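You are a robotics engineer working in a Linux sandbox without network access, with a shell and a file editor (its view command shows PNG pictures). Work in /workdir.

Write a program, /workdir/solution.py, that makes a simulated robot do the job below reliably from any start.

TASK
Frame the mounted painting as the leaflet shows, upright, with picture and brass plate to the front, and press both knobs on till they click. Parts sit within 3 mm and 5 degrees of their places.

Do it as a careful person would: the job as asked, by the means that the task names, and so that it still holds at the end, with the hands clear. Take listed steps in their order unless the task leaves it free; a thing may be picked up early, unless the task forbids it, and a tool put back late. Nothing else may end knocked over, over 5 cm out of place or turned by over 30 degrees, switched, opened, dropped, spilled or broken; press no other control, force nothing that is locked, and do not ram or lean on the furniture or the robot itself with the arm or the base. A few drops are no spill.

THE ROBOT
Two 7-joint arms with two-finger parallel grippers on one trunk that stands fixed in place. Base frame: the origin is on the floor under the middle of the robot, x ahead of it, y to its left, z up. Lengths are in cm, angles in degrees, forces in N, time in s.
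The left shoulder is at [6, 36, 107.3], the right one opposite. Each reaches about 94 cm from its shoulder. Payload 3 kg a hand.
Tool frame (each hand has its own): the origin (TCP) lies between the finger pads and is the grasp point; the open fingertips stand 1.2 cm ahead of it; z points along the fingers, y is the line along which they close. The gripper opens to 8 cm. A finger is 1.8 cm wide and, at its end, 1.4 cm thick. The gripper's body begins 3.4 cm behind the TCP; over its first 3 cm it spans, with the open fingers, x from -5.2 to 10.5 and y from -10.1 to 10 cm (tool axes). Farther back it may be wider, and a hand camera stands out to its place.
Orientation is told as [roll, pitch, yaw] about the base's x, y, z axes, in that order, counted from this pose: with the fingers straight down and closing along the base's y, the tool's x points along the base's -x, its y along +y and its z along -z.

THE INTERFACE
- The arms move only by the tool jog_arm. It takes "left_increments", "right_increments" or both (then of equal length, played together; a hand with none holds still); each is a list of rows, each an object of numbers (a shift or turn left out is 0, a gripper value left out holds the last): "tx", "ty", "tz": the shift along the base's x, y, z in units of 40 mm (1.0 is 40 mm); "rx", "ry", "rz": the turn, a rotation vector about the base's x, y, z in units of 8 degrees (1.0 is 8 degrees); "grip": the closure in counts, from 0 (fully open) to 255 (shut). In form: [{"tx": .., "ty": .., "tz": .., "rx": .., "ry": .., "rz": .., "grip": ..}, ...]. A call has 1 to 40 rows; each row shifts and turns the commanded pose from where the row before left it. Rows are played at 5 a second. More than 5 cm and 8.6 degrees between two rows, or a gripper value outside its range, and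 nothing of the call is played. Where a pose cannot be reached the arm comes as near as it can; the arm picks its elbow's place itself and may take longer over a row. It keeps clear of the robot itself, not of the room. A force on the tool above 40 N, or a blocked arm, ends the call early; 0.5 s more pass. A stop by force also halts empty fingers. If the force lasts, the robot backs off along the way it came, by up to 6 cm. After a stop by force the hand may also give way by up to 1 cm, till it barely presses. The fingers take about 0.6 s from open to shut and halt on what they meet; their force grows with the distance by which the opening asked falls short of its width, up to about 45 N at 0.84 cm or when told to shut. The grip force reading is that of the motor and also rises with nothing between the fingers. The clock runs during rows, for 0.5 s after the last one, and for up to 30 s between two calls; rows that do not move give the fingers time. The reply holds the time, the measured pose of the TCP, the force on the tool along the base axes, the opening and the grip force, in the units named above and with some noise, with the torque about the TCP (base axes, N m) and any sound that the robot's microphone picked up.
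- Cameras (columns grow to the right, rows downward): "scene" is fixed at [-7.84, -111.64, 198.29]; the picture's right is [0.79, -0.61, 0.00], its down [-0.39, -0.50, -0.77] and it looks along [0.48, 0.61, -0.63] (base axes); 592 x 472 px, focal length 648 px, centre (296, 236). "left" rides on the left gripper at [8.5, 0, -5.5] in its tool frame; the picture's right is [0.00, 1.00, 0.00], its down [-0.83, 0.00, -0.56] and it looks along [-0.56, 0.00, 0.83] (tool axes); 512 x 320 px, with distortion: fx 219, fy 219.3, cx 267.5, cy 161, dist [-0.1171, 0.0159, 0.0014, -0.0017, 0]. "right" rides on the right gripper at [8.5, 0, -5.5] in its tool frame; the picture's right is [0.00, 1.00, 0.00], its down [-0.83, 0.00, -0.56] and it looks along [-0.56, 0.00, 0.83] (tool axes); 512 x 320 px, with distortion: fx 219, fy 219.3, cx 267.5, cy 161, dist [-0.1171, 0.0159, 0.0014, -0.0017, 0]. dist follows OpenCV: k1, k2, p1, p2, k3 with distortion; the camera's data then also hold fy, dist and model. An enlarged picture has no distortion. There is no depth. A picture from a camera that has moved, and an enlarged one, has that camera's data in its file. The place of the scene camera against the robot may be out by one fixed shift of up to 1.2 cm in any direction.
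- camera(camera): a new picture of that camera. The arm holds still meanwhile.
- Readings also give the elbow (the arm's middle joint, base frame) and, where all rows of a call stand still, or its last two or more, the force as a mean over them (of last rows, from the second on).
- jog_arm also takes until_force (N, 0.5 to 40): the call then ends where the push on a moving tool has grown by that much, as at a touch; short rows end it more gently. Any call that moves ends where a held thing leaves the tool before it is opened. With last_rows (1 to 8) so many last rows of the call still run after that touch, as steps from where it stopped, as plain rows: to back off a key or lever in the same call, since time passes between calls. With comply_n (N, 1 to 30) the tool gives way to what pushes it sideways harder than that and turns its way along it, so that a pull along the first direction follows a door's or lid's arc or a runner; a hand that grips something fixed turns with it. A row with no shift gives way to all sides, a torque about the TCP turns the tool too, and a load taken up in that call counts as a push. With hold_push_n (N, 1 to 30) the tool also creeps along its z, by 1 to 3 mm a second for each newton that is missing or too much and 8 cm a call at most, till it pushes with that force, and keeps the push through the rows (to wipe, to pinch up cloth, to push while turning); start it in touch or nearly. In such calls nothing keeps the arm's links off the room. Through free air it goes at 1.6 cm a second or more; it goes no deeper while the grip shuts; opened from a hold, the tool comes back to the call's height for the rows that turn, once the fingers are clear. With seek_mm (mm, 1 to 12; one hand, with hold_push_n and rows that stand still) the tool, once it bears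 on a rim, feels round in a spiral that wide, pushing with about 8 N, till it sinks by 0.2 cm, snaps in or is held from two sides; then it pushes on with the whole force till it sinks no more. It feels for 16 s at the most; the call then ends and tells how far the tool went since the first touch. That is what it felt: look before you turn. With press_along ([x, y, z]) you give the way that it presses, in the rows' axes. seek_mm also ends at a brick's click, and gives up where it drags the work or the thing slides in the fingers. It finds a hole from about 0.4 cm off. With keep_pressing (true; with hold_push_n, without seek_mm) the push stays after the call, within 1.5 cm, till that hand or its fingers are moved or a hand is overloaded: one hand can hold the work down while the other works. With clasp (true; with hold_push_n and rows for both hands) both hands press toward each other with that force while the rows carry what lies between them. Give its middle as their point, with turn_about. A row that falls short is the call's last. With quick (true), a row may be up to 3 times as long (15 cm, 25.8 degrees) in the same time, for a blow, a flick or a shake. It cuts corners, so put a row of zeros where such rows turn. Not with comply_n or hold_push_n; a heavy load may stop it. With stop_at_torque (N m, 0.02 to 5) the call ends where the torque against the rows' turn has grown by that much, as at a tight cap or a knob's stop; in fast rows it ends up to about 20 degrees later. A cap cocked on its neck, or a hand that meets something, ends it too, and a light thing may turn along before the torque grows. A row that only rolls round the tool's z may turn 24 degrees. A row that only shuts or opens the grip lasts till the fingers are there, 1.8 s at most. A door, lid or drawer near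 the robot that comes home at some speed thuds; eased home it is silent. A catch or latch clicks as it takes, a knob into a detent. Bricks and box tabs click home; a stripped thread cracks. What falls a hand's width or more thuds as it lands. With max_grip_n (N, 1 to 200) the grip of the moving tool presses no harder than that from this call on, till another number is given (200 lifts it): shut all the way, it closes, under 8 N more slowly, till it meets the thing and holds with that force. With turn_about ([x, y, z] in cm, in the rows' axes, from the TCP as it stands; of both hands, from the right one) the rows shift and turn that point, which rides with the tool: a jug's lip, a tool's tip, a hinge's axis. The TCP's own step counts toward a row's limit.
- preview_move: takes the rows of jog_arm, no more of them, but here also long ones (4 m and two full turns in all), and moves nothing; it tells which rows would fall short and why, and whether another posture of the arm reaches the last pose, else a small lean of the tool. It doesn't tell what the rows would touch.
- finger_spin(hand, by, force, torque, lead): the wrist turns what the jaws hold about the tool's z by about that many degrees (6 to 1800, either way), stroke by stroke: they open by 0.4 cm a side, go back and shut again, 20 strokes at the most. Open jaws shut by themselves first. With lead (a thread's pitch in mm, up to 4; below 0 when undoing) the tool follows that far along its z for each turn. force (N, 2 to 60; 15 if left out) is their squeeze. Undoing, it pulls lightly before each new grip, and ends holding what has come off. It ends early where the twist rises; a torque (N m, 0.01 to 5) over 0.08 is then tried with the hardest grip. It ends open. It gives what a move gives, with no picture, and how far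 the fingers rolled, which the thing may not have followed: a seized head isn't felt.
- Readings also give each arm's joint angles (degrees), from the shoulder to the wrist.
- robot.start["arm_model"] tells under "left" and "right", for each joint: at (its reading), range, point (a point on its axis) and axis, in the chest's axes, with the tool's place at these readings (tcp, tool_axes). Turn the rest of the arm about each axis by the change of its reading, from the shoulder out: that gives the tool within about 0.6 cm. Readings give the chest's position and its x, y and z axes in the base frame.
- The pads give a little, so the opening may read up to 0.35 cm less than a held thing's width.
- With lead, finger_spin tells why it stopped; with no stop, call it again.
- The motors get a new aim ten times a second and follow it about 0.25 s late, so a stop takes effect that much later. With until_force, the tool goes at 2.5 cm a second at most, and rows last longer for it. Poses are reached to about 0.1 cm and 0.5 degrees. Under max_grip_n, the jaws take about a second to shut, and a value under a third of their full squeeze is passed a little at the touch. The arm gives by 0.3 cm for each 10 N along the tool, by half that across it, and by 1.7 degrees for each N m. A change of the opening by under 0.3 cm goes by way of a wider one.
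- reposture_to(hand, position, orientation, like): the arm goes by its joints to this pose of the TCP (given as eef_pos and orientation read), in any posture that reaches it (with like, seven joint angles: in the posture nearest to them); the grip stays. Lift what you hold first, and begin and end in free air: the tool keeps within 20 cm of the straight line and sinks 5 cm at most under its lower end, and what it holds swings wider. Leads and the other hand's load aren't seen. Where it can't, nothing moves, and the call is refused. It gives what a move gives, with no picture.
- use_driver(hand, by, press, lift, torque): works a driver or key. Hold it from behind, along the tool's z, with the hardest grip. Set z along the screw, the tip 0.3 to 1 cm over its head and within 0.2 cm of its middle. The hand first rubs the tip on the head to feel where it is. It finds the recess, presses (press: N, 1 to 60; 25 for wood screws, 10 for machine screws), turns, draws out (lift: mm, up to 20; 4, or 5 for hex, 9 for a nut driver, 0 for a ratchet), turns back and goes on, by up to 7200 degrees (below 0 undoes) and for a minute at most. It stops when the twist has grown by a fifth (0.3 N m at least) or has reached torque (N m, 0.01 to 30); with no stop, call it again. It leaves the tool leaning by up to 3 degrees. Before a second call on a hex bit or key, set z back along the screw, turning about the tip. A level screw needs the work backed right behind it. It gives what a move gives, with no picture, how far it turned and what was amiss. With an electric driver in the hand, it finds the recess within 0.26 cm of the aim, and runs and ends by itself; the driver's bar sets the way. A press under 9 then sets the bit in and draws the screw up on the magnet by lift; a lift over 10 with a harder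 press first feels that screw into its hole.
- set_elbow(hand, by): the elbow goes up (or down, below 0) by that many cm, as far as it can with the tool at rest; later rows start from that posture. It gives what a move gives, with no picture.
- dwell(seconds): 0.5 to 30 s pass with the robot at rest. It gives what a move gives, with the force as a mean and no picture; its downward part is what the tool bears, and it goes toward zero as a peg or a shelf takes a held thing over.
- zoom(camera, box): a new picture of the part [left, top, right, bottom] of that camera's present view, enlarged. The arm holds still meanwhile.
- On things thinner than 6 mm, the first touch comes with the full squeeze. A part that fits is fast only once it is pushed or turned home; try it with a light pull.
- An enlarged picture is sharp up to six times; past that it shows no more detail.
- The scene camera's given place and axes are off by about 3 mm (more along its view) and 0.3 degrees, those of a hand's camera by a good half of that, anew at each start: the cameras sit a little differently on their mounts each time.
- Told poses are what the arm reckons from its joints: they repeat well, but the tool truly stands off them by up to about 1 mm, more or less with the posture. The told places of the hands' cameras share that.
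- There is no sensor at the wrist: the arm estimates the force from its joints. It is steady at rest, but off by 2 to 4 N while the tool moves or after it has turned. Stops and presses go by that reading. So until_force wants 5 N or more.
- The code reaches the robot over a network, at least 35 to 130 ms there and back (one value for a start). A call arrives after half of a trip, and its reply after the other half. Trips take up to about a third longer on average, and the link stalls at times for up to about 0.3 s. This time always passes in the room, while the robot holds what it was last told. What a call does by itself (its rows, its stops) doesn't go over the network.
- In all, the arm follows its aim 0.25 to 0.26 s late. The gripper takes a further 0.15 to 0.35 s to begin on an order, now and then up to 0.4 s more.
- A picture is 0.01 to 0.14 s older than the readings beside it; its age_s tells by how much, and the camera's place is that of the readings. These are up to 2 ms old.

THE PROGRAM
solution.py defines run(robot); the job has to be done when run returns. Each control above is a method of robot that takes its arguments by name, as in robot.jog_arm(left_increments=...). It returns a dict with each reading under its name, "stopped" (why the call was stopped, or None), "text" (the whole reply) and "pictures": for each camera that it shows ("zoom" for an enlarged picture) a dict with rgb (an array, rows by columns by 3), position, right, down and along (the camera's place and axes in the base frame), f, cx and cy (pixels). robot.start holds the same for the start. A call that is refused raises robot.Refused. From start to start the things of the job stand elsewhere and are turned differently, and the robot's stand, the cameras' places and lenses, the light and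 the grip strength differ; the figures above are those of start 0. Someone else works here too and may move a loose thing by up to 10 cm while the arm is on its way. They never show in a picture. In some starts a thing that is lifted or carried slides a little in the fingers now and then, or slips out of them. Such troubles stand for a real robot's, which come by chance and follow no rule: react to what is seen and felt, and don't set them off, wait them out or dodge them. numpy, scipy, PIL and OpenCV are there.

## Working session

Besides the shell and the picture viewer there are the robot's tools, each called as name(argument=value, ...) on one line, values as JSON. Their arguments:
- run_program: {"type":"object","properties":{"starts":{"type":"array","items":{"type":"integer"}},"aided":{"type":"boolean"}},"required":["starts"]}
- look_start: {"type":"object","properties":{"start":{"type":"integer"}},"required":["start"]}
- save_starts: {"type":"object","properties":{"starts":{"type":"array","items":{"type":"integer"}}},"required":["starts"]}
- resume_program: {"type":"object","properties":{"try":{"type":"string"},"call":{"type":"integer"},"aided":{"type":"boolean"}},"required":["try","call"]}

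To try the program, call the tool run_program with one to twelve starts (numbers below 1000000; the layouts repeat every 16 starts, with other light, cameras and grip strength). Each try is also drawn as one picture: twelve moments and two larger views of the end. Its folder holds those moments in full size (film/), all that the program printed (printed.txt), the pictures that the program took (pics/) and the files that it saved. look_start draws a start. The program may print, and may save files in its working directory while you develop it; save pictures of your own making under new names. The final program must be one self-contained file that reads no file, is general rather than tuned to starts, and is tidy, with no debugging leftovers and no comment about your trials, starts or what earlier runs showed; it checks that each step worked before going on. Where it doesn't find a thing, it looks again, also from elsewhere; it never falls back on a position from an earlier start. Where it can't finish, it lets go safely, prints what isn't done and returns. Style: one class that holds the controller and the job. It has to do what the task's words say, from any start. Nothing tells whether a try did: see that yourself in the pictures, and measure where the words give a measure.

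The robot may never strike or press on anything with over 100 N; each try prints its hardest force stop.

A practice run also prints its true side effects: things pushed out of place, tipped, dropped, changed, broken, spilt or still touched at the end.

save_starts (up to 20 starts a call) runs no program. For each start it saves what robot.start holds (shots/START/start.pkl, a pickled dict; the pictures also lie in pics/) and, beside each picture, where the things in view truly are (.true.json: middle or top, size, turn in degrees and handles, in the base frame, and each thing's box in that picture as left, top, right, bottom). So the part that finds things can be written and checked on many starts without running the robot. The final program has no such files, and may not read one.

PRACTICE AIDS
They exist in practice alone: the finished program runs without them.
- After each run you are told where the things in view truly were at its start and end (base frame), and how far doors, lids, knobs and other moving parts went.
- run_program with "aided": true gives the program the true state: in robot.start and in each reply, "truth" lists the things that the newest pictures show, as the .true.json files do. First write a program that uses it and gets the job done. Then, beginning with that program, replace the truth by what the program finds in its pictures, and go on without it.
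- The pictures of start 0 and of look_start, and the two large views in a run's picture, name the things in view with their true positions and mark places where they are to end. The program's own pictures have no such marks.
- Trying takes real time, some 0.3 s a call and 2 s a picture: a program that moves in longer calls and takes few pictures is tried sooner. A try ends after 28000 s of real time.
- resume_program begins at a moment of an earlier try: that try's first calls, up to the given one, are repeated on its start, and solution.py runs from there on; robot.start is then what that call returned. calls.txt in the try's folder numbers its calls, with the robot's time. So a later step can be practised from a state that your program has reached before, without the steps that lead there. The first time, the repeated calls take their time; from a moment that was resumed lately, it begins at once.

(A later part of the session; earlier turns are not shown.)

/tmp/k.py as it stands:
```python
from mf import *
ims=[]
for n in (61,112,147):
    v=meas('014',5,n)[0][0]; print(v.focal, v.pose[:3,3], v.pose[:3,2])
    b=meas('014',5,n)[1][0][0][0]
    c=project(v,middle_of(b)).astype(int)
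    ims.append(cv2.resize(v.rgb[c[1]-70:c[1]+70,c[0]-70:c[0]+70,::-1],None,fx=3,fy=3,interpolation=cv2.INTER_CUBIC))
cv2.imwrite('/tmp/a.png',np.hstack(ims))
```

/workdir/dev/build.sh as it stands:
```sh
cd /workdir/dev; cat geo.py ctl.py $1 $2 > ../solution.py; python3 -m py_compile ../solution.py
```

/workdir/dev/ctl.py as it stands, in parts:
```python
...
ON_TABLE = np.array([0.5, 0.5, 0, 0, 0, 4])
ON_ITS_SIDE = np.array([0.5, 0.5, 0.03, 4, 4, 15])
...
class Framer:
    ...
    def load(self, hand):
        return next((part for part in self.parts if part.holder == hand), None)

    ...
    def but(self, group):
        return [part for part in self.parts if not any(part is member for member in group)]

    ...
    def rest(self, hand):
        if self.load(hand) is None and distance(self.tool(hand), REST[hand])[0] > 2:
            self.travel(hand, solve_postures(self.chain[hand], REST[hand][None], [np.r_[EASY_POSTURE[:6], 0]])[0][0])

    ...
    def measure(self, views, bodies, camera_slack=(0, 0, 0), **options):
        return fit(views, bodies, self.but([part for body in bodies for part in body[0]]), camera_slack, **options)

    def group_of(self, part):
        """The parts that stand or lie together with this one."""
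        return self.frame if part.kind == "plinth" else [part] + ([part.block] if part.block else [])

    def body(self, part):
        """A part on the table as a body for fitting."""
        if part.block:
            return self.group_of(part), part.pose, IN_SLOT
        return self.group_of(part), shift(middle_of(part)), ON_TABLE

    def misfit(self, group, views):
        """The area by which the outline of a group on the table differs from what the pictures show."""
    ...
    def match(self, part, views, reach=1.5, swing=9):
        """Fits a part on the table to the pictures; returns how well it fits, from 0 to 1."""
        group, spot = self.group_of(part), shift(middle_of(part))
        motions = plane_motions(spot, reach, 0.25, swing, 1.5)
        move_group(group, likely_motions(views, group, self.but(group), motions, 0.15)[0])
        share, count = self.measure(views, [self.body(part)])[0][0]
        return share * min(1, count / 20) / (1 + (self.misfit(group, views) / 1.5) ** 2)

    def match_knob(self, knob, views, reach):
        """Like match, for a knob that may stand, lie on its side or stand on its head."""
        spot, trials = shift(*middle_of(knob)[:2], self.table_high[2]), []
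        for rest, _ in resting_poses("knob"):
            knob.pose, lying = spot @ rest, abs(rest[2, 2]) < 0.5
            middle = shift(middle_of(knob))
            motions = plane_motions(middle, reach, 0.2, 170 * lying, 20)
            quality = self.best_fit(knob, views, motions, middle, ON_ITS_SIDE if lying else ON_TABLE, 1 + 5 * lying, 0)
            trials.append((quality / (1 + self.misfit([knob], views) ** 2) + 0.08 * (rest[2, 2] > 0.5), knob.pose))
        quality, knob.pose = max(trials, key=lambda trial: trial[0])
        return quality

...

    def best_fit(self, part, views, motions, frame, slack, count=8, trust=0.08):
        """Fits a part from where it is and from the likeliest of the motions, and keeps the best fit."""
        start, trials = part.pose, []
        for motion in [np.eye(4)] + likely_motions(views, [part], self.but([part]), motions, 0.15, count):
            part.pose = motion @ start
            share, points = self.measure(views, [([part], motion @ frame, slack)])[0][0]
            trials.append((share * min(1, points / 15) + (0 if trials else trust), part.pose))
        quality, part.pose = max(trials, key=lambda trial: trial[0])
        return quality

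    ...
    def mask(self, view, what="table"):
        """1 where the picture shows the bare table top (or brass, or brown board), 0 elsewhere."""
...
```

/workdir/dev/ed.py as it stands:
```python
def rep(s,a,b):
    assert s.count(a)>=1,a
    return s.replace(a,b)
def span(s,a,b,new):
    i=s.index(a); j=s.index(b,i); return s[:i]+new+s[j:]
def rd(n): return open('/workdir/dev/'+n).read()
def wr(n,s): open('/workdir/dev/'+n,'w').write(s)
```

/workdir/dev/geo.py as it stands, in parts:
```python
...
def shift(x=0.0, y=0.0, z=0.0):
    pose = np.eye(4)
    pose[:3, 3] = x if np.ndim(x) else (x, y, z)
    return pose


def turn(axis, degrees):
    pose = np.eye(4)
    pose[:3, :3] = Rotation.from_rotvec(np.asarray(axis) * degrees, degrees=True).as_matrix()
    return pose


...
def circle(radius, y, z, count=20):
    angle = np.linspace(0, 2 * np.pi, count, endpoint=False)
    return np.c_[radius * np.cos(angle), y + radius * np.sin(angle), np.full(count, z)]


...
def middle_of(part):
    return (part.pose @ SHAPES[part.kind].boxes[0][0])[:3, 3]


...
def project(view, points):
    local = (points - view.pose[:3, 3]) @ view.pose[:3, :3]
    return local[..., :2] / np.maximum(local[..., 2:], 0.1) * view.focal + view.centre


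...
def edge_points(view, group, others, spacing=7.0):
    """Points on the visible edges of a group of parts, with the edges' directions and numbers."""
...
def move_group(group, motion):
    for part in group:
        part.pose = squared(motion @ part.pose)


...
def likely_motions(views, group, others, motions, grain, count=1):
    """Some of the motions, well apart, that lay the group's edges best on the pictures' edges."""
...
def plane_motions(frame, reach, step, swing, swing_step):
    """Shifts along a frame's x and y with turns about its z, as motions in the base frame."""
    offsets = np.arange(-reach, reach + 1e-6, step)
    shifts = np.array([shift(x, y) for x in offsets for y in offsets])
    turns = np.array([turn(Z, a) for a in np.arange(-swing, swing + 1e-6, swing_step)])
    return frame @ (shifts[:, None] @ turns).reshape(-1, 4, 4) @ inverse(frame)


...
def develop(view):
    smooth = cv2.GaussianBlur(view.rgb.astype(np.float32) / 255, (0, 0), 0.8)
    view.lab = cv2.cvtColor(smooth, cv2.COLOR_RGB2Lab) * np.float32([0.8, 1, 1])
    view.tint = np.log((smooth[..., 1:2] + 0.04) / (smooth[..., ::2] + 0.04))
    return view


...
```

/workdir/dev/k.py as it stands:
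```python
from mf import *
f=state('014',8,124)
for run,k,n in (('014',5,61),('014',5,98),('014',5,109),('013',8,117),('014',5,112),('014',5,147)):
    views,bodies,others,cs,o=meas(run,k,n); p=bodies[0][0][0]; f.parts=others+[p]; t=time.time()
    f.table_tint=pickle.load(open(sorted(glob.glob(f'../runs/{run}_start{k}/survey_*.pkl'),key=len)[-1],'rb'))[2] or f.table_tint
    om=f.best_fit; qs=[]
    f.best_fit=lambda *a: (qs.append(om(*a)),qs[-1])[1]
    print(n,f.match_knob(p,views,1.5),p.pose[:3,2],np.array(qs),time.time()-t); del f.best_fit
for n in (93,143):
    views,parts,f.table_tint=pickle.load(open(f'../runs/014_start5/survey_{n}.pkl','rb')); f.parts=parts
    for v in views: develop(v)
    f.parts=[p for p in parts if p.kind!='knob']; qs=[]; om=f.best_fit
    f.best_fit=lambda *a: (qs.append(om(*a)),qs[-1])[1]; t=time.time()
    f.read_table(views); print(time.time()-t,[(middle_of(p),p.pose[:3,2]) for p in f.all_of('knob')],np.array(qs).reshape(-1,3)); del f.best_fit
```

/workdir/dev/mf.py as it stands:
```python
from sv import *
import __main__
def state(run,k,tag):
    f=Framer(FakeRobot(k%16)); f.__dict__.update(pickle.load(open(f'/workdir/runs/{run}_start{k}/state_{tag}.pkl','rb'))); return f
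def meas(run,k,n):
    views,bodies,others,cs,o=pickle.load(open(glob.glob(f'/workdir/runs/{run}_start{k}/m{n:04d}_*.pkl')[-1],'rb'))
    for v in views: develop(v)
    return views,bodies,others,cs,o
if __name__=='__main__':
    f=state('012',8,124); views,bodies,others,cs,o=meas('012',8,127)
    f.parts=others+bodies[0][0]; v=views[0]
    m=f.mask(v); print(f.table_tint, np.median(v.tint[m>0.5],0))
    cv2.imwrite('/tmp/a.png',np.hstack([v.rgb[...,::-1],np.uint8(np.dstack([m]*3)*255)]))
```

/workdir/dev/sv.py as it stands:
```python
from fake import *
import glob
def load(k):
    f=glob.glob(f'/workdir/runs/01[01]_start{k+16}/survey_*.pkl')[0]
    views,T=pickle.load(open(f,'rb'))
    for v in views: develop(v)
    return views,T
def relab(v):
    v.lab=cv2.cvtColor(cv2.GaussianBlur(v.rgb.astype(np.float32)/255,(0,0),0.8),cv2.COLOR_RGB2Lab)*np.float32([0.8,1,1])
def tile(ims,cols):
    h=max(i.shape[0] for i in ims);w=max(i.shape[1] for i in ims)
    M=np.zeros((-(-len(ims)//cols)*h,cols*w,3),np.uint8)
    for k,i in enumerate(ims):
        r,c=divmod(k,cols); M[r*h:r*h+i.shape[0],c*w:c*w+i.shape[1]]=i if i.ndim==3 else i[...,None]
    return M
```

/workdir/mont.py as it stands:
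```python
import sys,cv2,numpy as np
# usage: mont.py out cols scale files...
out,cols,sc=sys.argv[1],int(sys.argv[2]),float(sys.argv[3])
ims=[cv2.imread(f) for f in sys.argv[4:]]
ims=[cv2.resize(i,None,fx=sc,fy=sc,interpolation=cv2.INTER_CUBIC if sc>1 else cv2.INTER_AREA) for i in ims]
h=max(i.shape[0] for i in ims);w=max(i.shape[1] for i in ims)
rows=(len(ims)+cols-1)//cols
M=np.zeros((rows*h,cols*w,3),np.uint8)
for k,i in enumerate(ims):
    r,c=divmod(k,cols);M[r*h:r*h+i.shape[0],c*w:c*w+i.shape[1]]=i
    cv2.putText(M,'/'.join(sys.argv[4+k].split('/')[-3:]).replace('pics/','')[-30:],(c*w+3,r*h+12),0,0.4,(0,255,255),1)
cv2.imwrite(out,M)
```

```bash
cd /workdir/dev; export OMP_NUM_THREADS=1 OPENBLAS_NUM_THREADS=1
python3 - <<'E'
from ed import *
c=rd('ctl.py')
c=span(c,"            knob.pose, lying = spot @ rest","        quality, knob.pose = max",'''            lying = abs(rest[2, 2]) < 0.5
            for yaw in range(0, 360, 30 if lying else 360):
                knob.pose = spot @ turn(Z, yaw) @ rest
                move_group([knob], likely_motions(views, [knob], self.but([knob]), plane_motions(spot, reach, 0.2, 0, 1), 0.15)[0])
                share, count = self.measure(views, [([knob], shift(middle_of(knob)), ON_ITS_SIDE if lying else ON_TABLE)])[0][0]
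                quality = share * min(1, count / 15) / (1 + self.misfit([knob], views) ** 2)
                trials.append((quality + 0.06 * (rest[2, 2] > 0.5), knob.pose))
                if quality > 0.9 and rest[2, 2] > 0.5:
                    return quality
''')
c=rep(c,"frame, slack, count=8, trust=0.08):","frame, slack, count=8):")
c=rep(c,"(0 if trials else trust)","(0 if trials else 0.08)")
c=rep(c,"motion @ frame, slack)","frame, slack)")
wr('ctl.py',c)
E
sed -i 's/om=f.best_fit/om=f.measure/; s/f.best_fit=lambda \*a: (qs.append(om(\*a)),qs\[-1\])\[1\]/pass/; s/; del f.best_fit//; s/,np.array(qs).reshape(-1,3)//' k.py; python3 k.py; sh build.sh dbg.py
```

```text
61 0.9191483942339255 [0. 0. 1.] [] 0.027981042861938477
98 0.9579214128373073 [0. 0. 1.] [] 0.3542752265930176
109 0.9580001519576105 [0. 0. 1.] [] 0.36521291732788086
117 0.9236363636363636 [ 0. -0.  1.] [] 0.34665966033935547
112 0.96 [ 0.81 -0.56  0.14] [] 0.36174440383911133
147 0.9565217391304348 [ 0.8  -0.6   0.07] [] 0.3370354175567627
9.680093765258789 [(array([ 67.08, -13.03,  76.1 ]), array([-0., -0.,  1.])), (array([102.93,  16.02,  75.95]), array([ 0.46,  0.88, -0.14]))]
11.104423522949219 [(array([ 62.73, -18.  ,  76.03]), array([ 0.8 , -0.58,  0.12])), (array([ 68.  , -42.17,  76.1 ]), array([-0.,  0.,  1.]))]
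```

run_program(starts=[1,5], aided=true)

```text
start 1: the program ran to its end; ended at 549 s after 336 calls; force stops 0; side effects: none; picture: runs/015_start1/film.png
truly, at the start (base frame, cm): frame plinth middle [77.9, -19.0, 76.2], turned -92.0 degrees; grooved post middle [70.6, 2.7, 76.6], turned -117.0 degrees; grooved post middle [71.7, -36.6, 76.6], turned -98.0 degrees; clear pane middle [76.4, -55.0, 84.5], turned -93.0 degrees; window mount middle [72.0, 16.9, 84.5], turned -65.0 degrees; mounted painting middle [91.5, -26.3, 84.5], turned -99.0 degrees; backing board middle [86.8, 10.1, 84.5], turned -97.0 degrees; top rail middle [62.9, -14.8, 75.7], turned -94.0 degrees; brass knob middle [68.3, -11.7, 76.1], turned -103.0 degrees; brass knob middle [69.9, -17.0, 76.1], turned -98.0 degrees; slotted block middle [71.8, 16.8, 76.3], turned -65.0 degrees; slotted block middle [76.6, -55.0, 76.3], turned -93.0 degrees
truly, at the end (base frame, cm): frame plinth middle [65.8, -7.1, 76.2], turned -91.0 degrees; grooved post middle [65.7, -14.0, 86.6], turned 89.0 degrees; grooved post middle [65.9, -0.2, 86.6], turned -91.0 degrees; clear pane middle [76.4, -55.0, 84.5], turned -93.0 degrees; window mount middle [72.0, 16.9, 84.5], turned -65.0 degrees; mounted painting middle [91.5, -26.3, 84.5], turned -99.0 degrees; backing board middle [66.8, -7.1, 86.3], turned -91.0 degrees; top rail middle [64.0, -50.1, 75.7], turned -94.0 degrees; brass knob middle [59.9, -27.9, 76.1], turned -124.0 degrees; brass knob middle [58.1, -42.0, 76.1], turned -98.0 degrees; slotted block middle [91.4, -26.2, 76.3], turned -99.0 degrees; framing leaflet middle [110.4, -8.6, 88.3], turned -96.0 degrees; slotted block middle [76.6, -55.0, 76.3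], turned -93.0 degrees; slotted block middle [85.5, 8.3, 76.3], turned -103.0 degrees
[273 443s] TROUBLE the painting is not where it was ['install', 'install', 'present', 'fetch', 'pick', 'grip', 'grip', 'refind', 'hush', 'refind']
[305 497s] TROUBLE the painting is not where it was ['install', 'install', 'present', 'fetch', 'pick', 'grip', 'grip', 'refind', 'hush', 'refind']
[336 549s] TROUBLE the painting is not where it was ['install', 'install', 'present', 'fetch', 'pick', 'grip', 'grip', 'refind', 'hush', 'refind']
 undone ['painting', 'mount', 'pane', 'rail', 'knob', 'knob']

start 5: the program ran to its end; ended at 818 s after 545 calls; force stops 1, the hardest at 40 N; side effects: none; picture: runs/015_start5/film.png
truly, at the start (base frame, cm): frame plinth middle [80.0, -16.2, 76.2], turned -81.0 degrees; grooved post middle [75.9, -0.7, 76.6], turned -90.0 degrees; grooved post middle [69.5, -34.0, 76.6], turned -110.0 degrees; clear pane middle [82.1, -56.3, 84.5], turned -61.0 degrees; window mount middle [76.6, 24.7, 84.5], turned -116.0 degrees; mounted painting middle [87.6, -42.7, 84.5], turned -108.0 degrees; backing board middle [86.5, 7.3, 84.5], turned -88.0 degrees; top rail middle [60.2, -13.2, 75.7], turned -98.0 degrees; brass knob middle [67.1, -13.0, 76.1], turned -73.0 degrees; brass knob middle [67.5, -21.1, 76.1], turned -71.0 degrees; slotted block middle [76.4, 24.8, 76.3], turned -116.0 degrees; slotted block middle [87.5, -42.7, 76.3], turned -108.0 degrees; slotted block middle [86.3, 7.3, 76.3], turned -88.0 degrees; slotted block middle [82.2, -56.2, 76.3], turned -61.0 degrees
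truly, at the end (base frame, cm): frame plinth middle [65.2, -6.3, 76.2], turned -89.0 degrees; grooved post middle [65.1, 0.7, 86.6], turned -89.0 degrees; grooved post middle [65.3, -13.2, 86.6], turned 91.0 degrees; clear pane middle [64.2, -6.3, 86.3], turned -89.0 degrees; window mount middle [64.8, -6.3, 86.3], turned -89.0 degrees; mounted painting middle [65.6, -6.3, 86.3], turned -89.0 degrees; backing board middle [66.2, -6.2, 86.3], turned -89.0 degrees; top rail middle [65.2, -6.3, 96.0], turned -90.0 degrees; brass knob middle [65.3, -13.2, 97.8], turned -45.0 degrees; brass knob middle [65.1, 0.7, 97.8], turned -45.0 degrees
[95 165s] TROUBLE the plinth is not where it was ['place_plinth', 'refind', 'hush', 'refind']
[317 510s]    m0317_042_painting_best 1.08 [-0.05 -0.    1.7  -0.4  -0.12 -0.18] NOTE slid
 undone []
```

```bash
cd /workdir/runs/015_start5; sed 's/array//g; s/  */ /g' log.txt | grep -v -E "STATE|fit m" | cut -c1-215 | sed -n '/=== install board/,$p'
```

```text
[268 434s] === install board
[268 434s] grip board left (0, 18) [ 0. 3. 16.8] 3.4
[276 446s] m0276_034_board_refind 0.93 [ 0.06 0. -0. -0.01 0.33 0.08] up 1.0
[278 451s] jog left {'until_force': 9} [83.57, 10.21, 92.7] F [1.7, 2.2, 2.1] w 3.27 []
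[279 452s] hold left board at [ 0. 3.03 16.79] z [ 0. -0. -1.] w 0.23 tool [83.56 10.21 92.7 ] q [ 17. 58. 4. 52. -8. 62. -66.]
[284 458s] m0284_035_board_best 0.92 [ 0.04 0.2 0.3 -0.23 0.39 -0.19] 
[286 462s] jog left {'until_force': 8} [66.05, -3.21, 112.95] F [-1.8, -1.0, -0.5] w 0.23 []
[288 462s] m0288_037_board_best 1.04 [-0.06 -0.13 0.01 0.37 -0.26 0.25] 
[292 467s] settled 4 miss [0.03 0.01 0.04] [0.12 0.19 0.15]
[293 469s] jog left {'until_force': 6} [66.22, -3.27, 111.64] F [0.7, 0.3, -0.5] w 0.23 []
[294 477s] jog left {'until_force': 8} [66.17, -3.32, 96.42] F [1.9, -2.9, -1.7] w 0.23 []
[297 479s] m0297_040_board_best 1.08 [-0.01 -0. 0.07 -0.02 0.05 0.01] 
[297 479s] seat board [1.08 0.07]
[297 479s] === install painting
[297 479s] grip painting right (0, 12) [ 0. 0. 16.8] 2.1
[305 491s] m0305_041_painting_refind 0.81 [-0.02 0.05 0. 0.11 0.26 -0.66] up 1.0
[307 496s] jog right {'until_force': 9} [85.97, -42.12, 92.59] F [-0.6, 0.8, 0.9] w 3.15 []
[308 497s] hold right painting at [ 0. 0.05 16.71] z [-0. -0. -1.] w 0.15 tool [ 85.98 -42.13 92.58] q [ -5. 56. 1. 55. -3. 64. -74.]
[317 510s] m0317_042_painting_best 1.08 [-0.05 -0. 1.7 -0.4 -0.12 -0.18] NOTE slid
[318 513s] jog right {'until_force': 8} [65.42, -6.16, 114.34] F [-0.2, 0.1, 1.3] w 0.08 []
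[320 513s] m0320_044_painting_best 1.06 [-0.05 -0.01 0.03 -0.04 -0.02 0.25] 
[322 516s] settled 2 miss [-0.03 -0.01 0.06] [-0.05 0.12 0.26]
[323 518s] jog right {'until_force': 6} [65.5, -6.23, 113.01] F [0.0, 0.1, 1.8] w 0.08 []
[324 525s] jog right {'until_force': 8} [65.53, -6.26, 96.48] F [-0.3, 2.2, -0.4] w 0.08 []
[327 528s] m0327_047_painting_best 1.08 [-0.02 0. 0.17 -0. 0.05 0.01] 
[327 528s] seat painting [1.08 0.17]
[327 528s] === install mount
[327 528s] grip mount left (0, 0) [ 0. 0. 16.8] 1.2
[334 538s] m0334_048_mount_refind 0.97 [ 0.13 0.03 0. 0.07 0.16 -0.28] up 1.0
[336 541s] jog left {'until_force': 9} [76.8, 24.61, 92.47] F [0.4, 1.1, 0.4] w 3.15 []
[337 542s] hold left mount at [ 0. 0. 16.87] z [-0. 0. -1.] w 0.15 tool [76.8 24.62 92.47] q [ 5. 39. 5. 82. -4. 60. -105.]
[347 556s] m0347_049_mount_best 1.07 [-0.03 0.06 -0. 0.26 -0.06 0.06] 
[349 559s] jog left {'until_force': 8} [64.72, -6.27, 112.83] F [0.2, 0.5, -1.2] w 0.15 []
[351 559s] m0351_051_mount_best 1.06 [ 0.01 -0.01 -0.02 0.04 0.01 0.09] 
[358 566s] settled 7 miss [-0.02 -0.07 -0.04] [-0.06 0.26 0.2 ]
[359 569s] jog left {'until_force': 6} [64.85, -6.31, 111.45] F [-1.6, -0.5, -0.1] w 0.15 []
[360 575s] jog left {'until_force': 8} [64.86, -6.26, 96.72] F [1.0, -0.3, 1.0] w 0.15 []
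[363 578s] m0363_054_mount_best 1.08 [-0.04 -0. 0.14 -0. 0.13 0. ] 
[363 578s] seat mount [1.08 0.14]
[363 578s] === install pane
[363 578s] grip pane right (0, 6) [ 0. 0. 16.8] 1.5
[371 590s] m0371_055_pane_refind 0.8 [ 0.01 0. 0. 0.12 -0.29 -0.47] up 1.0
[373 595s] jog right {'until_force': 9} [81.12, -56.94, 92.56] F [-0.8, -0.2, -0.8] w 3.23 []
[374 596s] hold right pane at [-0. 0.03 16.87] z [ 0. 0. -1.] w 0.15 tool [ 81.1 -56.97 92.58] q [ -19. 50. 4. 65. 1. 61. -136.]
[385 613s] m0385_056_pane_best 1.0 [-0.19 0.01 -0.1 -0.43 -0.06 -0.18] 
[387 616s] jog right {'until_force': 8} [64.14, -6.43, 112.5] F [-0.6, -1.5, 1.4] w 0.11 []
[389 616s] m0389_058_pane_best 1.05 [-0.09 -0.03 0.07 -0.1 -0.16 0.46] 
[396 624s] settled 7 miss [ 0.04 0.01 -0.06] [-0.19 -0.39 -0.09]
[397 626s] jog right {'until_force': 6} [63.96, -6.36, 111.37] F [-0.2, -1.0, 0.4] w 0.11 []
[398 632s] jog right {'until_force': 8} [63.99, -6.4, 96.7] F [0.1, -0.2, 0.4] w 0.11 []
[401 635s] m0401_061_pane_best 1.08 [-0. 0. 0.09 0.01 0.01 -0.01] 
[401 635s] seat pane [1.08 0.09]
[401 635s] === install rail
[401 635s] grip rail right (0, 0) [0. 0. 1.5] 0.2
[409 648s] m0409_062_rail_refind 0.95 [ 0.11 -0.02 -0. -0. 0. -0.23] up 1.0
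[411 652s] jog right {'until_force': 9} [60.05, -46.1, 76.47] F [-0.6, 0.2, 1.0] w 5.62 []
[412 654s] hold right rail at [ 0. -0.14 1.47] z [ 0. -0. -1.] w 3.53 tool [ 60.06 -46.18 76.47] q [ -9. 32. -2. 125. 2. 22. -93.]
[422 668s] m0422_063_rail_best 1.04 [-0.1 -0.1 0.04 -0.22 -0.17 -0.1 ] 
[424 671s] jog right {'until_force': 8} [65.07, -6.61, 99.64] F [-1.1, 0.6, -0.5] w 3.53 []
[426 671s] m0426_065_rail_best 0.99 [-0.04 -0.03 -0.01 0.18 -0.04 0.11] 
[430 675s] settled 4 miss [-0.01 0.02 0. ] [-0.24 -0.28 -0.13]
[431 678s] jog right {'until_force': 6} [65.07, -6.54, 98.39] F [0.6, -0.4, -0.5] w 3.53 []
[432 682s] jog right {'until_force': 14} [65.09, -6.54, 96.77] F [-0.5, -0.8, -0.8] w 3.53 ['stopped in row 18 (right hand): the force on the tool changed by as much as was asked; the commanded pose now ']
[435 684s] m0435_068_rail_best 1.06 [ 0.01 0.01 -0.08 -0.02 0. 0. ] 
[435 684s] seat rail [ 1.06 -0.08]
[435 684s] === install knob
[435 684s] grip knob right (0, 0) [0. 0. 1.55] 0.2
[443 697s] m0443_069_knob_refind 0.9 [ 0.06 -0.05 -0. 0. 0. -1.14] up 1.0
[445 700s] jog right {'until_force': 9} [60.01, -25.96, 76.47] F [-0.9, 0.2, -0.9] w 4.22 []
[446 702s] hold right knob at [-0.01 -0.02 1.44] z [ 0. -0. -1.] w 1.98 tool [ 59.99 -25.97 76.44] q [ 10. 32. 1. 125. -1. 22. -50.]
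[455 715s] m0455_070_knob_best 1.03 [-0.02 -0.17 0.04 0.45 1.46 -0.02] 
[457 717s] jog right {'until_force': 8} [65.22, -13.32, 99.53] F [1.5, -0.3, 0.5] w 1.98 []
[459 717s] m0459_072_knob_best 0.82 [ 0.23 -0.03 -0.2 0.1 -2.27 -0.05] 
[462 721s] settled 3 miss [-0.03 0.02 0.03] [-0.08 -0.14 -0.1 ]
[463 722s] jog right {'until_force': 6} [65.18, -13.06, 99.0] F [-2.1, 0.8, 1.5] w 1.98 ['stopped in row 6 (right hand): the force on the tool changed by as much as was asked; the commanded pose now l']
[465 724s] jog right {'until_force': 8} [65.13, -13.06, 99.38] F [1.0, -0.2, 0.7] w 1.98 []
[467 724s] m0467_074_knob_best 0.81 [ 0.04 0.04 -0. -0.01 0.51 -0.01] 
[474 731s] settled 7 miss [-0.02 0.04 0.06] [ 0.07 0.39 -0.08]
[475 733s] jog right {'until_force': 6} [65.2, -13.01, 99.02] F [0.6, 0.1, 0.7] w 1.98 ['stopped in row 5 (right hand): the force on the tool changed by as much as was asked; the commanded pose now l']
[477 734s] jog right {'until_force': 8} [65.1, -13.04, 99.41] F [0.1, 0.7, -0.8] w 1.98 []
[479 734s] m0479_076_knob_best 0.86 [ 0.01 0.01 0.03 0.04 -0.19 -0.01] 
[481 736s] settled 2 miss [-0.01 -0.02 0.05] [-0.29 -0.01 -0.07]
[482 738s] jog right {'until_force': 6} [65.24, -12.98, 99.0] F [1.3, -0.2, 0.3] w 1.98 ['stopped in row 5 (right hand): the force on the tool changed by as much as was asked; the commanded pose now l']
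[484 740s] jog right {'until_force': 8} [65.17, -13.02, 99.45] F [-1.9, -0.9, -1.8] w 1.98 []
[486 740s] m0486_078_knob_best 0.87 [-0.02 0.02 0.03 0.04 0.07 -0.01] 
[494 748s] settled 8 miss [ 0.02 -0.05 0.08] [0.15 0.14 0.02]
[495 749s] jog right {'until_force': 6} [65.21, -13.15, 99.01] F [1.4, -1.2, 0.2] w 1.98 ['stopped in row 5 (right hand): the force on the tool changed by as much as was asked; the commanded pose now l']
[497 751s] jog right {'until_force': 8} [65.15, -13.0, 99.37] F [2.1, 2.8, -0.5] w 1.98 []
[499 751s] m0499_080_knob_best 0.82 [-0.21 0.03 0.22 -0.02 1.27 -0. ] 
[500 752s] settled 1 miss [0.03 0. 0.01] [0.09 0.08 0.2 ]
[501 755s] jog right {'until_force': 6} [65.26, -13.33, 98.31] F [0.2, -0.2, 0.6] w 1.98 []
[502 757s] jog right {'until_force': 32} [65.33, -13.27, 98.12] F [-3.2, 0.3, 19.5] w 1.98 ['heard: snap']
[505 760s] m0505_083_knob_best 1.04 [-0.02 -0.03 0.06 0.02 -0. 0. ] 
[505 760s] seat knob [1.04 0.06]
[505 760s] === install knob
[505 760s] grip knob right (0, 0) [0. 0. 1.55] 0.2
[512 771s] m0512_084_knob_refind 0.9 [ 0.02 -0.1 -0. 0. 0. -3.38] up 1.0
[514 774s] jog right {'until_force': 9} [67.94, -42.32, 76.57] F [-1.3, -0.2, 0.9] w 4.18 []
[515 776s] hold right knob at [-0.01 -0.02 1.55] z [ 0. 0. -1.] w 1.98 tool [ 67.93 -42.32 76.55] q [ -3. 40. -3. 109. 4. 31. -72.]
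[526 791s] m0526_085_knob_best 0.98 [-0.15 -0.16 0.26 0.13 -0.77 0. ] 
[528 794s] jog right {'until_force': 8} [65.09, 0.39, 100.14] F [-0.8, -2.2, -1.0] w 1.98 []
[530 794s] m0530_087_knob_best 0.87 [ 0.24 -0.02 -0.2 -0.03 -1.61 -0.04] 
[533 797s] settled 3 miss [ 0.03 -0.03 0.01] [ 0.28 -0.07 -0.17]
[534 799s] jog right {'until_force': 6} [65.13, 0.45, 98.58] F [-2.3, -1.4, 2.2] w 1.98 []
[535 802s] jog right {'until_force': 32} [65.24, 0.54, 98.46] F [0.0, -0.2, 22.6] w 1.98 ['heard: snap']
[538 805s] m0538_090_knob_best 0.99 [ 0.04 0.04 -0.02 -0.01 0.02 0. ] 
[538 805s] seat knob [ 0.99 -0.02]
```

View /workdir/runs/015_start5/film.png

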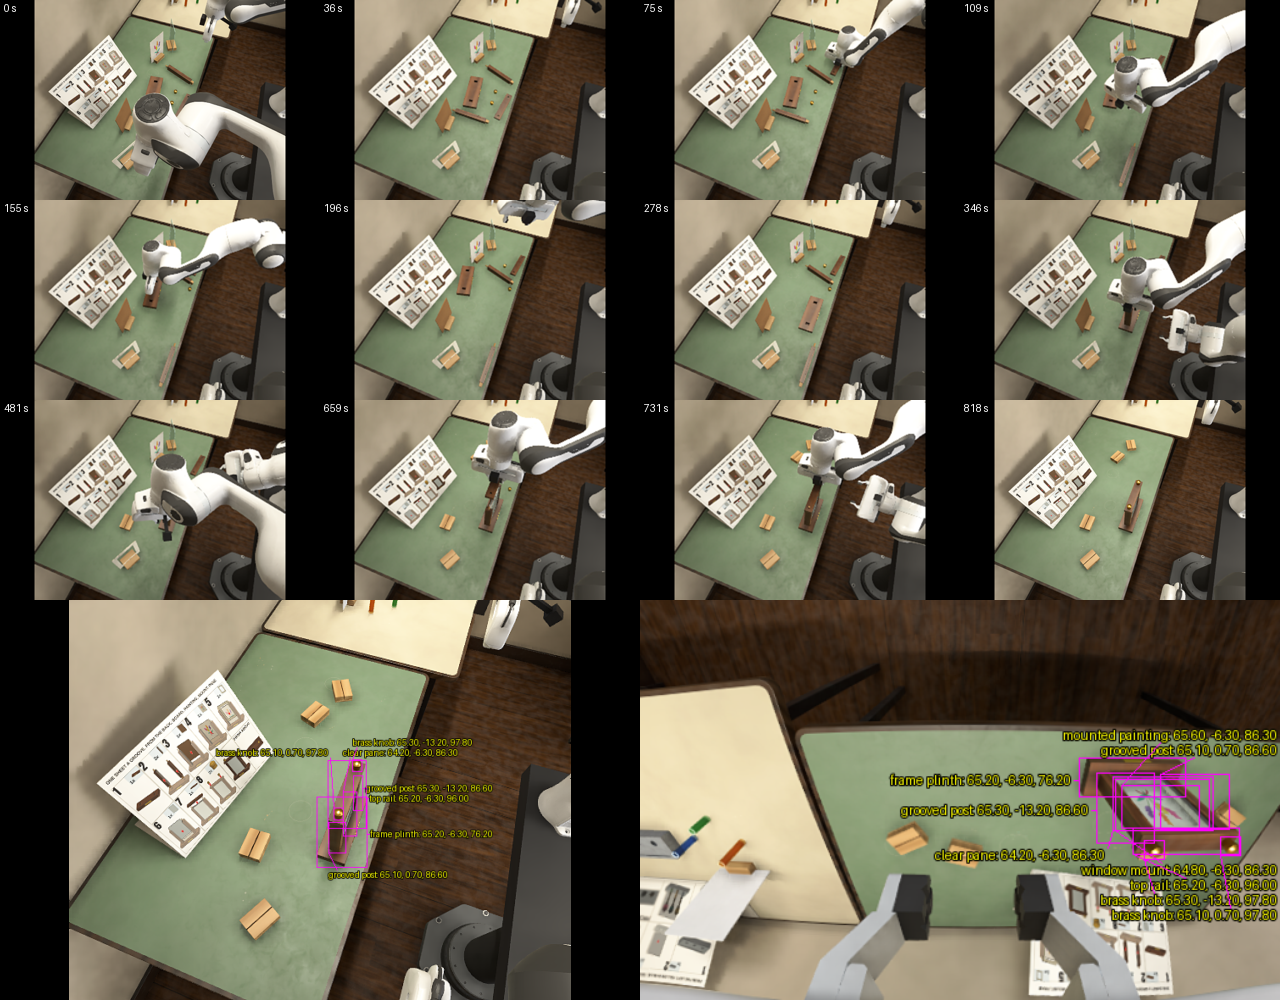

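```bash
cd /workdir/runs/015_start5; sed 's/array//g; s/  */ /g' log.txt | grep -B4 -A3 -E "passed its limit|TROUBLE" | cut -c1-220; cd ../015_start1;  sed 's/array//g; s/  */ /g' log.txt | grep -E "painting_refind|grip|hold left board" | cut -c1-200; python3 ../../mont.py /tmp/a.png 2 1 $(ls *painting_refind.jpg | head -2); cd ../015_start5; python3 ../../mont.py /tmp/b.png 1 1 m0455_070_knob_best.jpg m0459_072_knob_best.jpg m0499_080_knob_best.jpg
```

```text
[85 150s] parked [ 60.03 -25.98 76.1 ]
[89 155s] m0089_009_plinth_refind 0.93 [-0.06 -0.01 -0. 0. 0. -0.28] up 1.0
[91 158s] jog right {'until_force': 6} [79.89, -16.18, 78.12] F [-0.3, -0.4, 0.3] w 8.02 []
[92 160s] jog right {'hold_push_n': 12} [79.93, -16.15, 76.2] F [-2.8, -2.3, 11.9] w 7.98 []
[93 163s] jog right {'hold_push_n': 12} [73.18, -11.89, 76.22] F [-0.4, -2.7, 5.1] w 7.98 ['stopped in row 14 (right hand): the force on the tool passed its limit at 40 N (the readings are from after th']
[95 165s] m0095_010_plinth_refind 0.0 [-0. 0. 0. 0. -0. -0.] up 1.0
[95 165s] TROUBLE the plinth is not where it was ['place_plinth', 'refind', 'hush', 'refind']
[95 165s] STATE 95 cpu 27
[121 207s] SURVEY 15 [('leaflet', [106.0, -5.1, 88.2]), ('plinth', [87.4, -22.4, 76.2]), ('pane', [82.3, -56.4, 84.5]), ('board', [86.4, 7.3, 84.5]), ('mount', [76.5, 24.7, 84.5]), ('painting', [87.7, -42.8, 84.5]), ('ra
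[125 219s] m0125_011_plinth_refind 0.8 [-0.06 -0.04 -0. -0. -0. -0.37] up 1.0
[23 38s] grip rail right (0, 0) [0. 0. 1.5] 0.2
[38 78s] grip post right (0, 0) [-0.45 0. 1.5 ] 2.2
[57 110s] grip knob right (0, 0) [0. 0. 1.55] 0.3
[72 135s] grip knob right (0, 0) [0. 0. 1.55] 0.2
[118 209s] grip post right (0, 0) [-0.45 0. 8.5 ] 0.4
[167 284s] grip post right (0, 0) [-0.45 0. 7. ] 0.9
[236 385s] grip board left (0, 12) [ 0. 3. 16.8] 5.4
[247 404s] hold left board at [-0. 2.95 16.86] z [ 0. -0.2 -0.98] w 0.23 tool [85.24 13.26 92.71] q [ 9. 63. 10. 44. 2. 66. -85.]
[266 432s] grip painting right (0, 30) [ 0. 0. 16.8] 3.4
[273 443s] m0273_039_painting_refind 0.26 [-0. 0. 0. 0. 0. 0.] up 1.0
[273 443s] TROUBLE the painting is not where it was ['install', 'install', 'present', 'fetch', 'pick', 'grip', 'grip', 'refind', 'hush', 'refind']
[300 488s] grip painting right (0, 30) [ 0. 0. 16.8] 3.2
[305 497s] m0305_040_painting_refind 0.27 [ 0. 0. 0. 0. -0. 0.] up 1.0
[305 497s] TROUBLE the painting is not where it was ['install', 'install', 'present', 'fetch', 'pick', 'grip', 'grip', 'refind', 'hush', 'refind']
[331 540s] grip painting right (0, 30) [ 0. 0. 16.8] 3.2
[336 549s] m0336_041_painting_refind 0.29 [ 0. 0. 0. -0. 0. 0.] up 1.0
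[336 549s] TROUBLE the painting is not where it was ['install', 'install', 'present', 'fetch', 'pick', 'grip', 'grip', 'refind', 'hush', 'refind']
```

View /tmp/a.png

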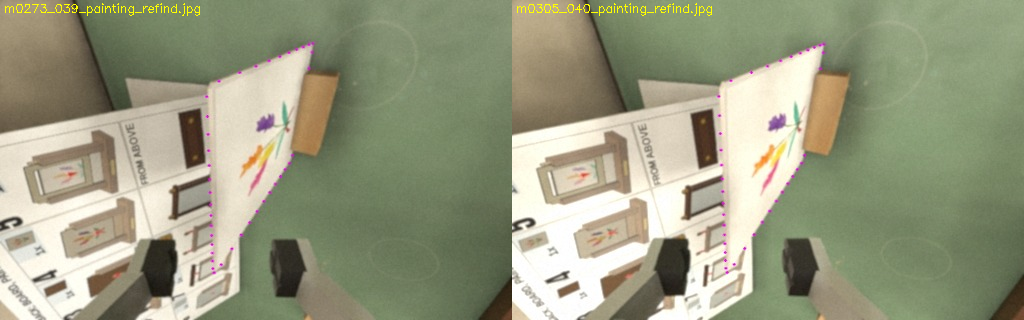

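View /tmp/b.png

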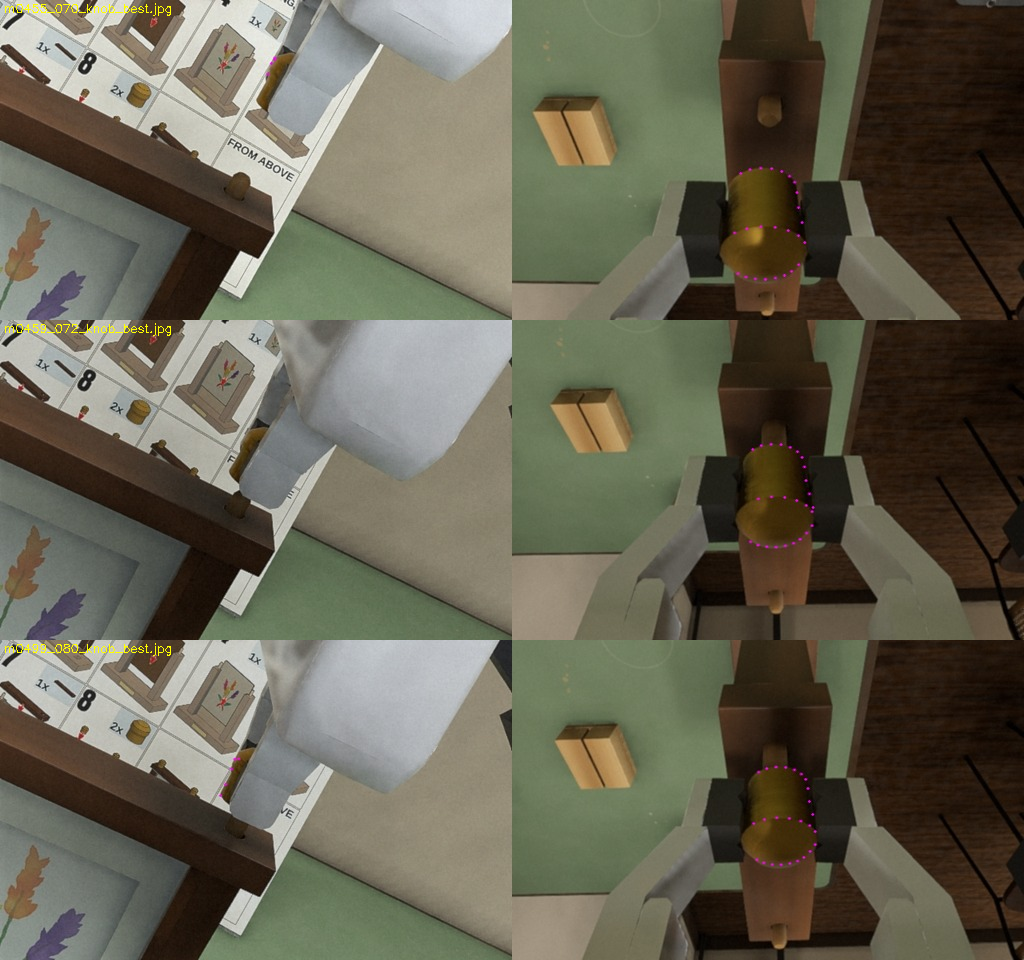

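```bash
cd /workdir/dev; export OMP_NUM_THREADS=1 OPENBLAS_NUM_THREADS=1
cat >> mf.py <<'E'
def part_pkl(run,k,n):
    views,part,others,rest=pickle.load(open(sorted(glob.glob(f'/workdir/runs/{run}_start{k}/m{n:04d}_*_[rb]e*.pkl'))[-1],'rb'))
    for v in views: develop(v)
    tag=max(int(x.split('_')[-1][:-4]) for x in glob.glob(f'/workdir/runs/{run}_start{k}/state_*.pkl'))
    f=state(run,k,tag); f.parts=others+[part]
    return f,views,part,rest
E
cat > k.py <<'E'
from mf import *
f,views,p,rest=part_pkl('015',1,273); v=views[0]
print(f.match(p,views), f.misfit(f.group_of(p),views), f.measure(views,[f.body(p)]),f.table_tint)
m=f.mask(v); im=v.rgb[...,::-1].copy()
for u in project(v,edge_points(v,f.group_of(p),[],8.)[0]): cv2.circle(im,tuple(np.int32(u)),1,(255,0,255),-1)
cv2.imwrite('/tmp/a.png',np.hstack([im,np.uint8(np.dstack([m]*3)*255)]))
E
python3 k.py
```

```text
0.2624864009062942 2.468737840652466 ([(np.float64(0.9734939925060837), 90)], {'right': array([-0.,  0., -0.,  0.,  0., -0., -0.])}) {'left': array([0.12, 0.21], dtype=float32), 'right': array([0.1 , 0.24], dtype=float32)}
```

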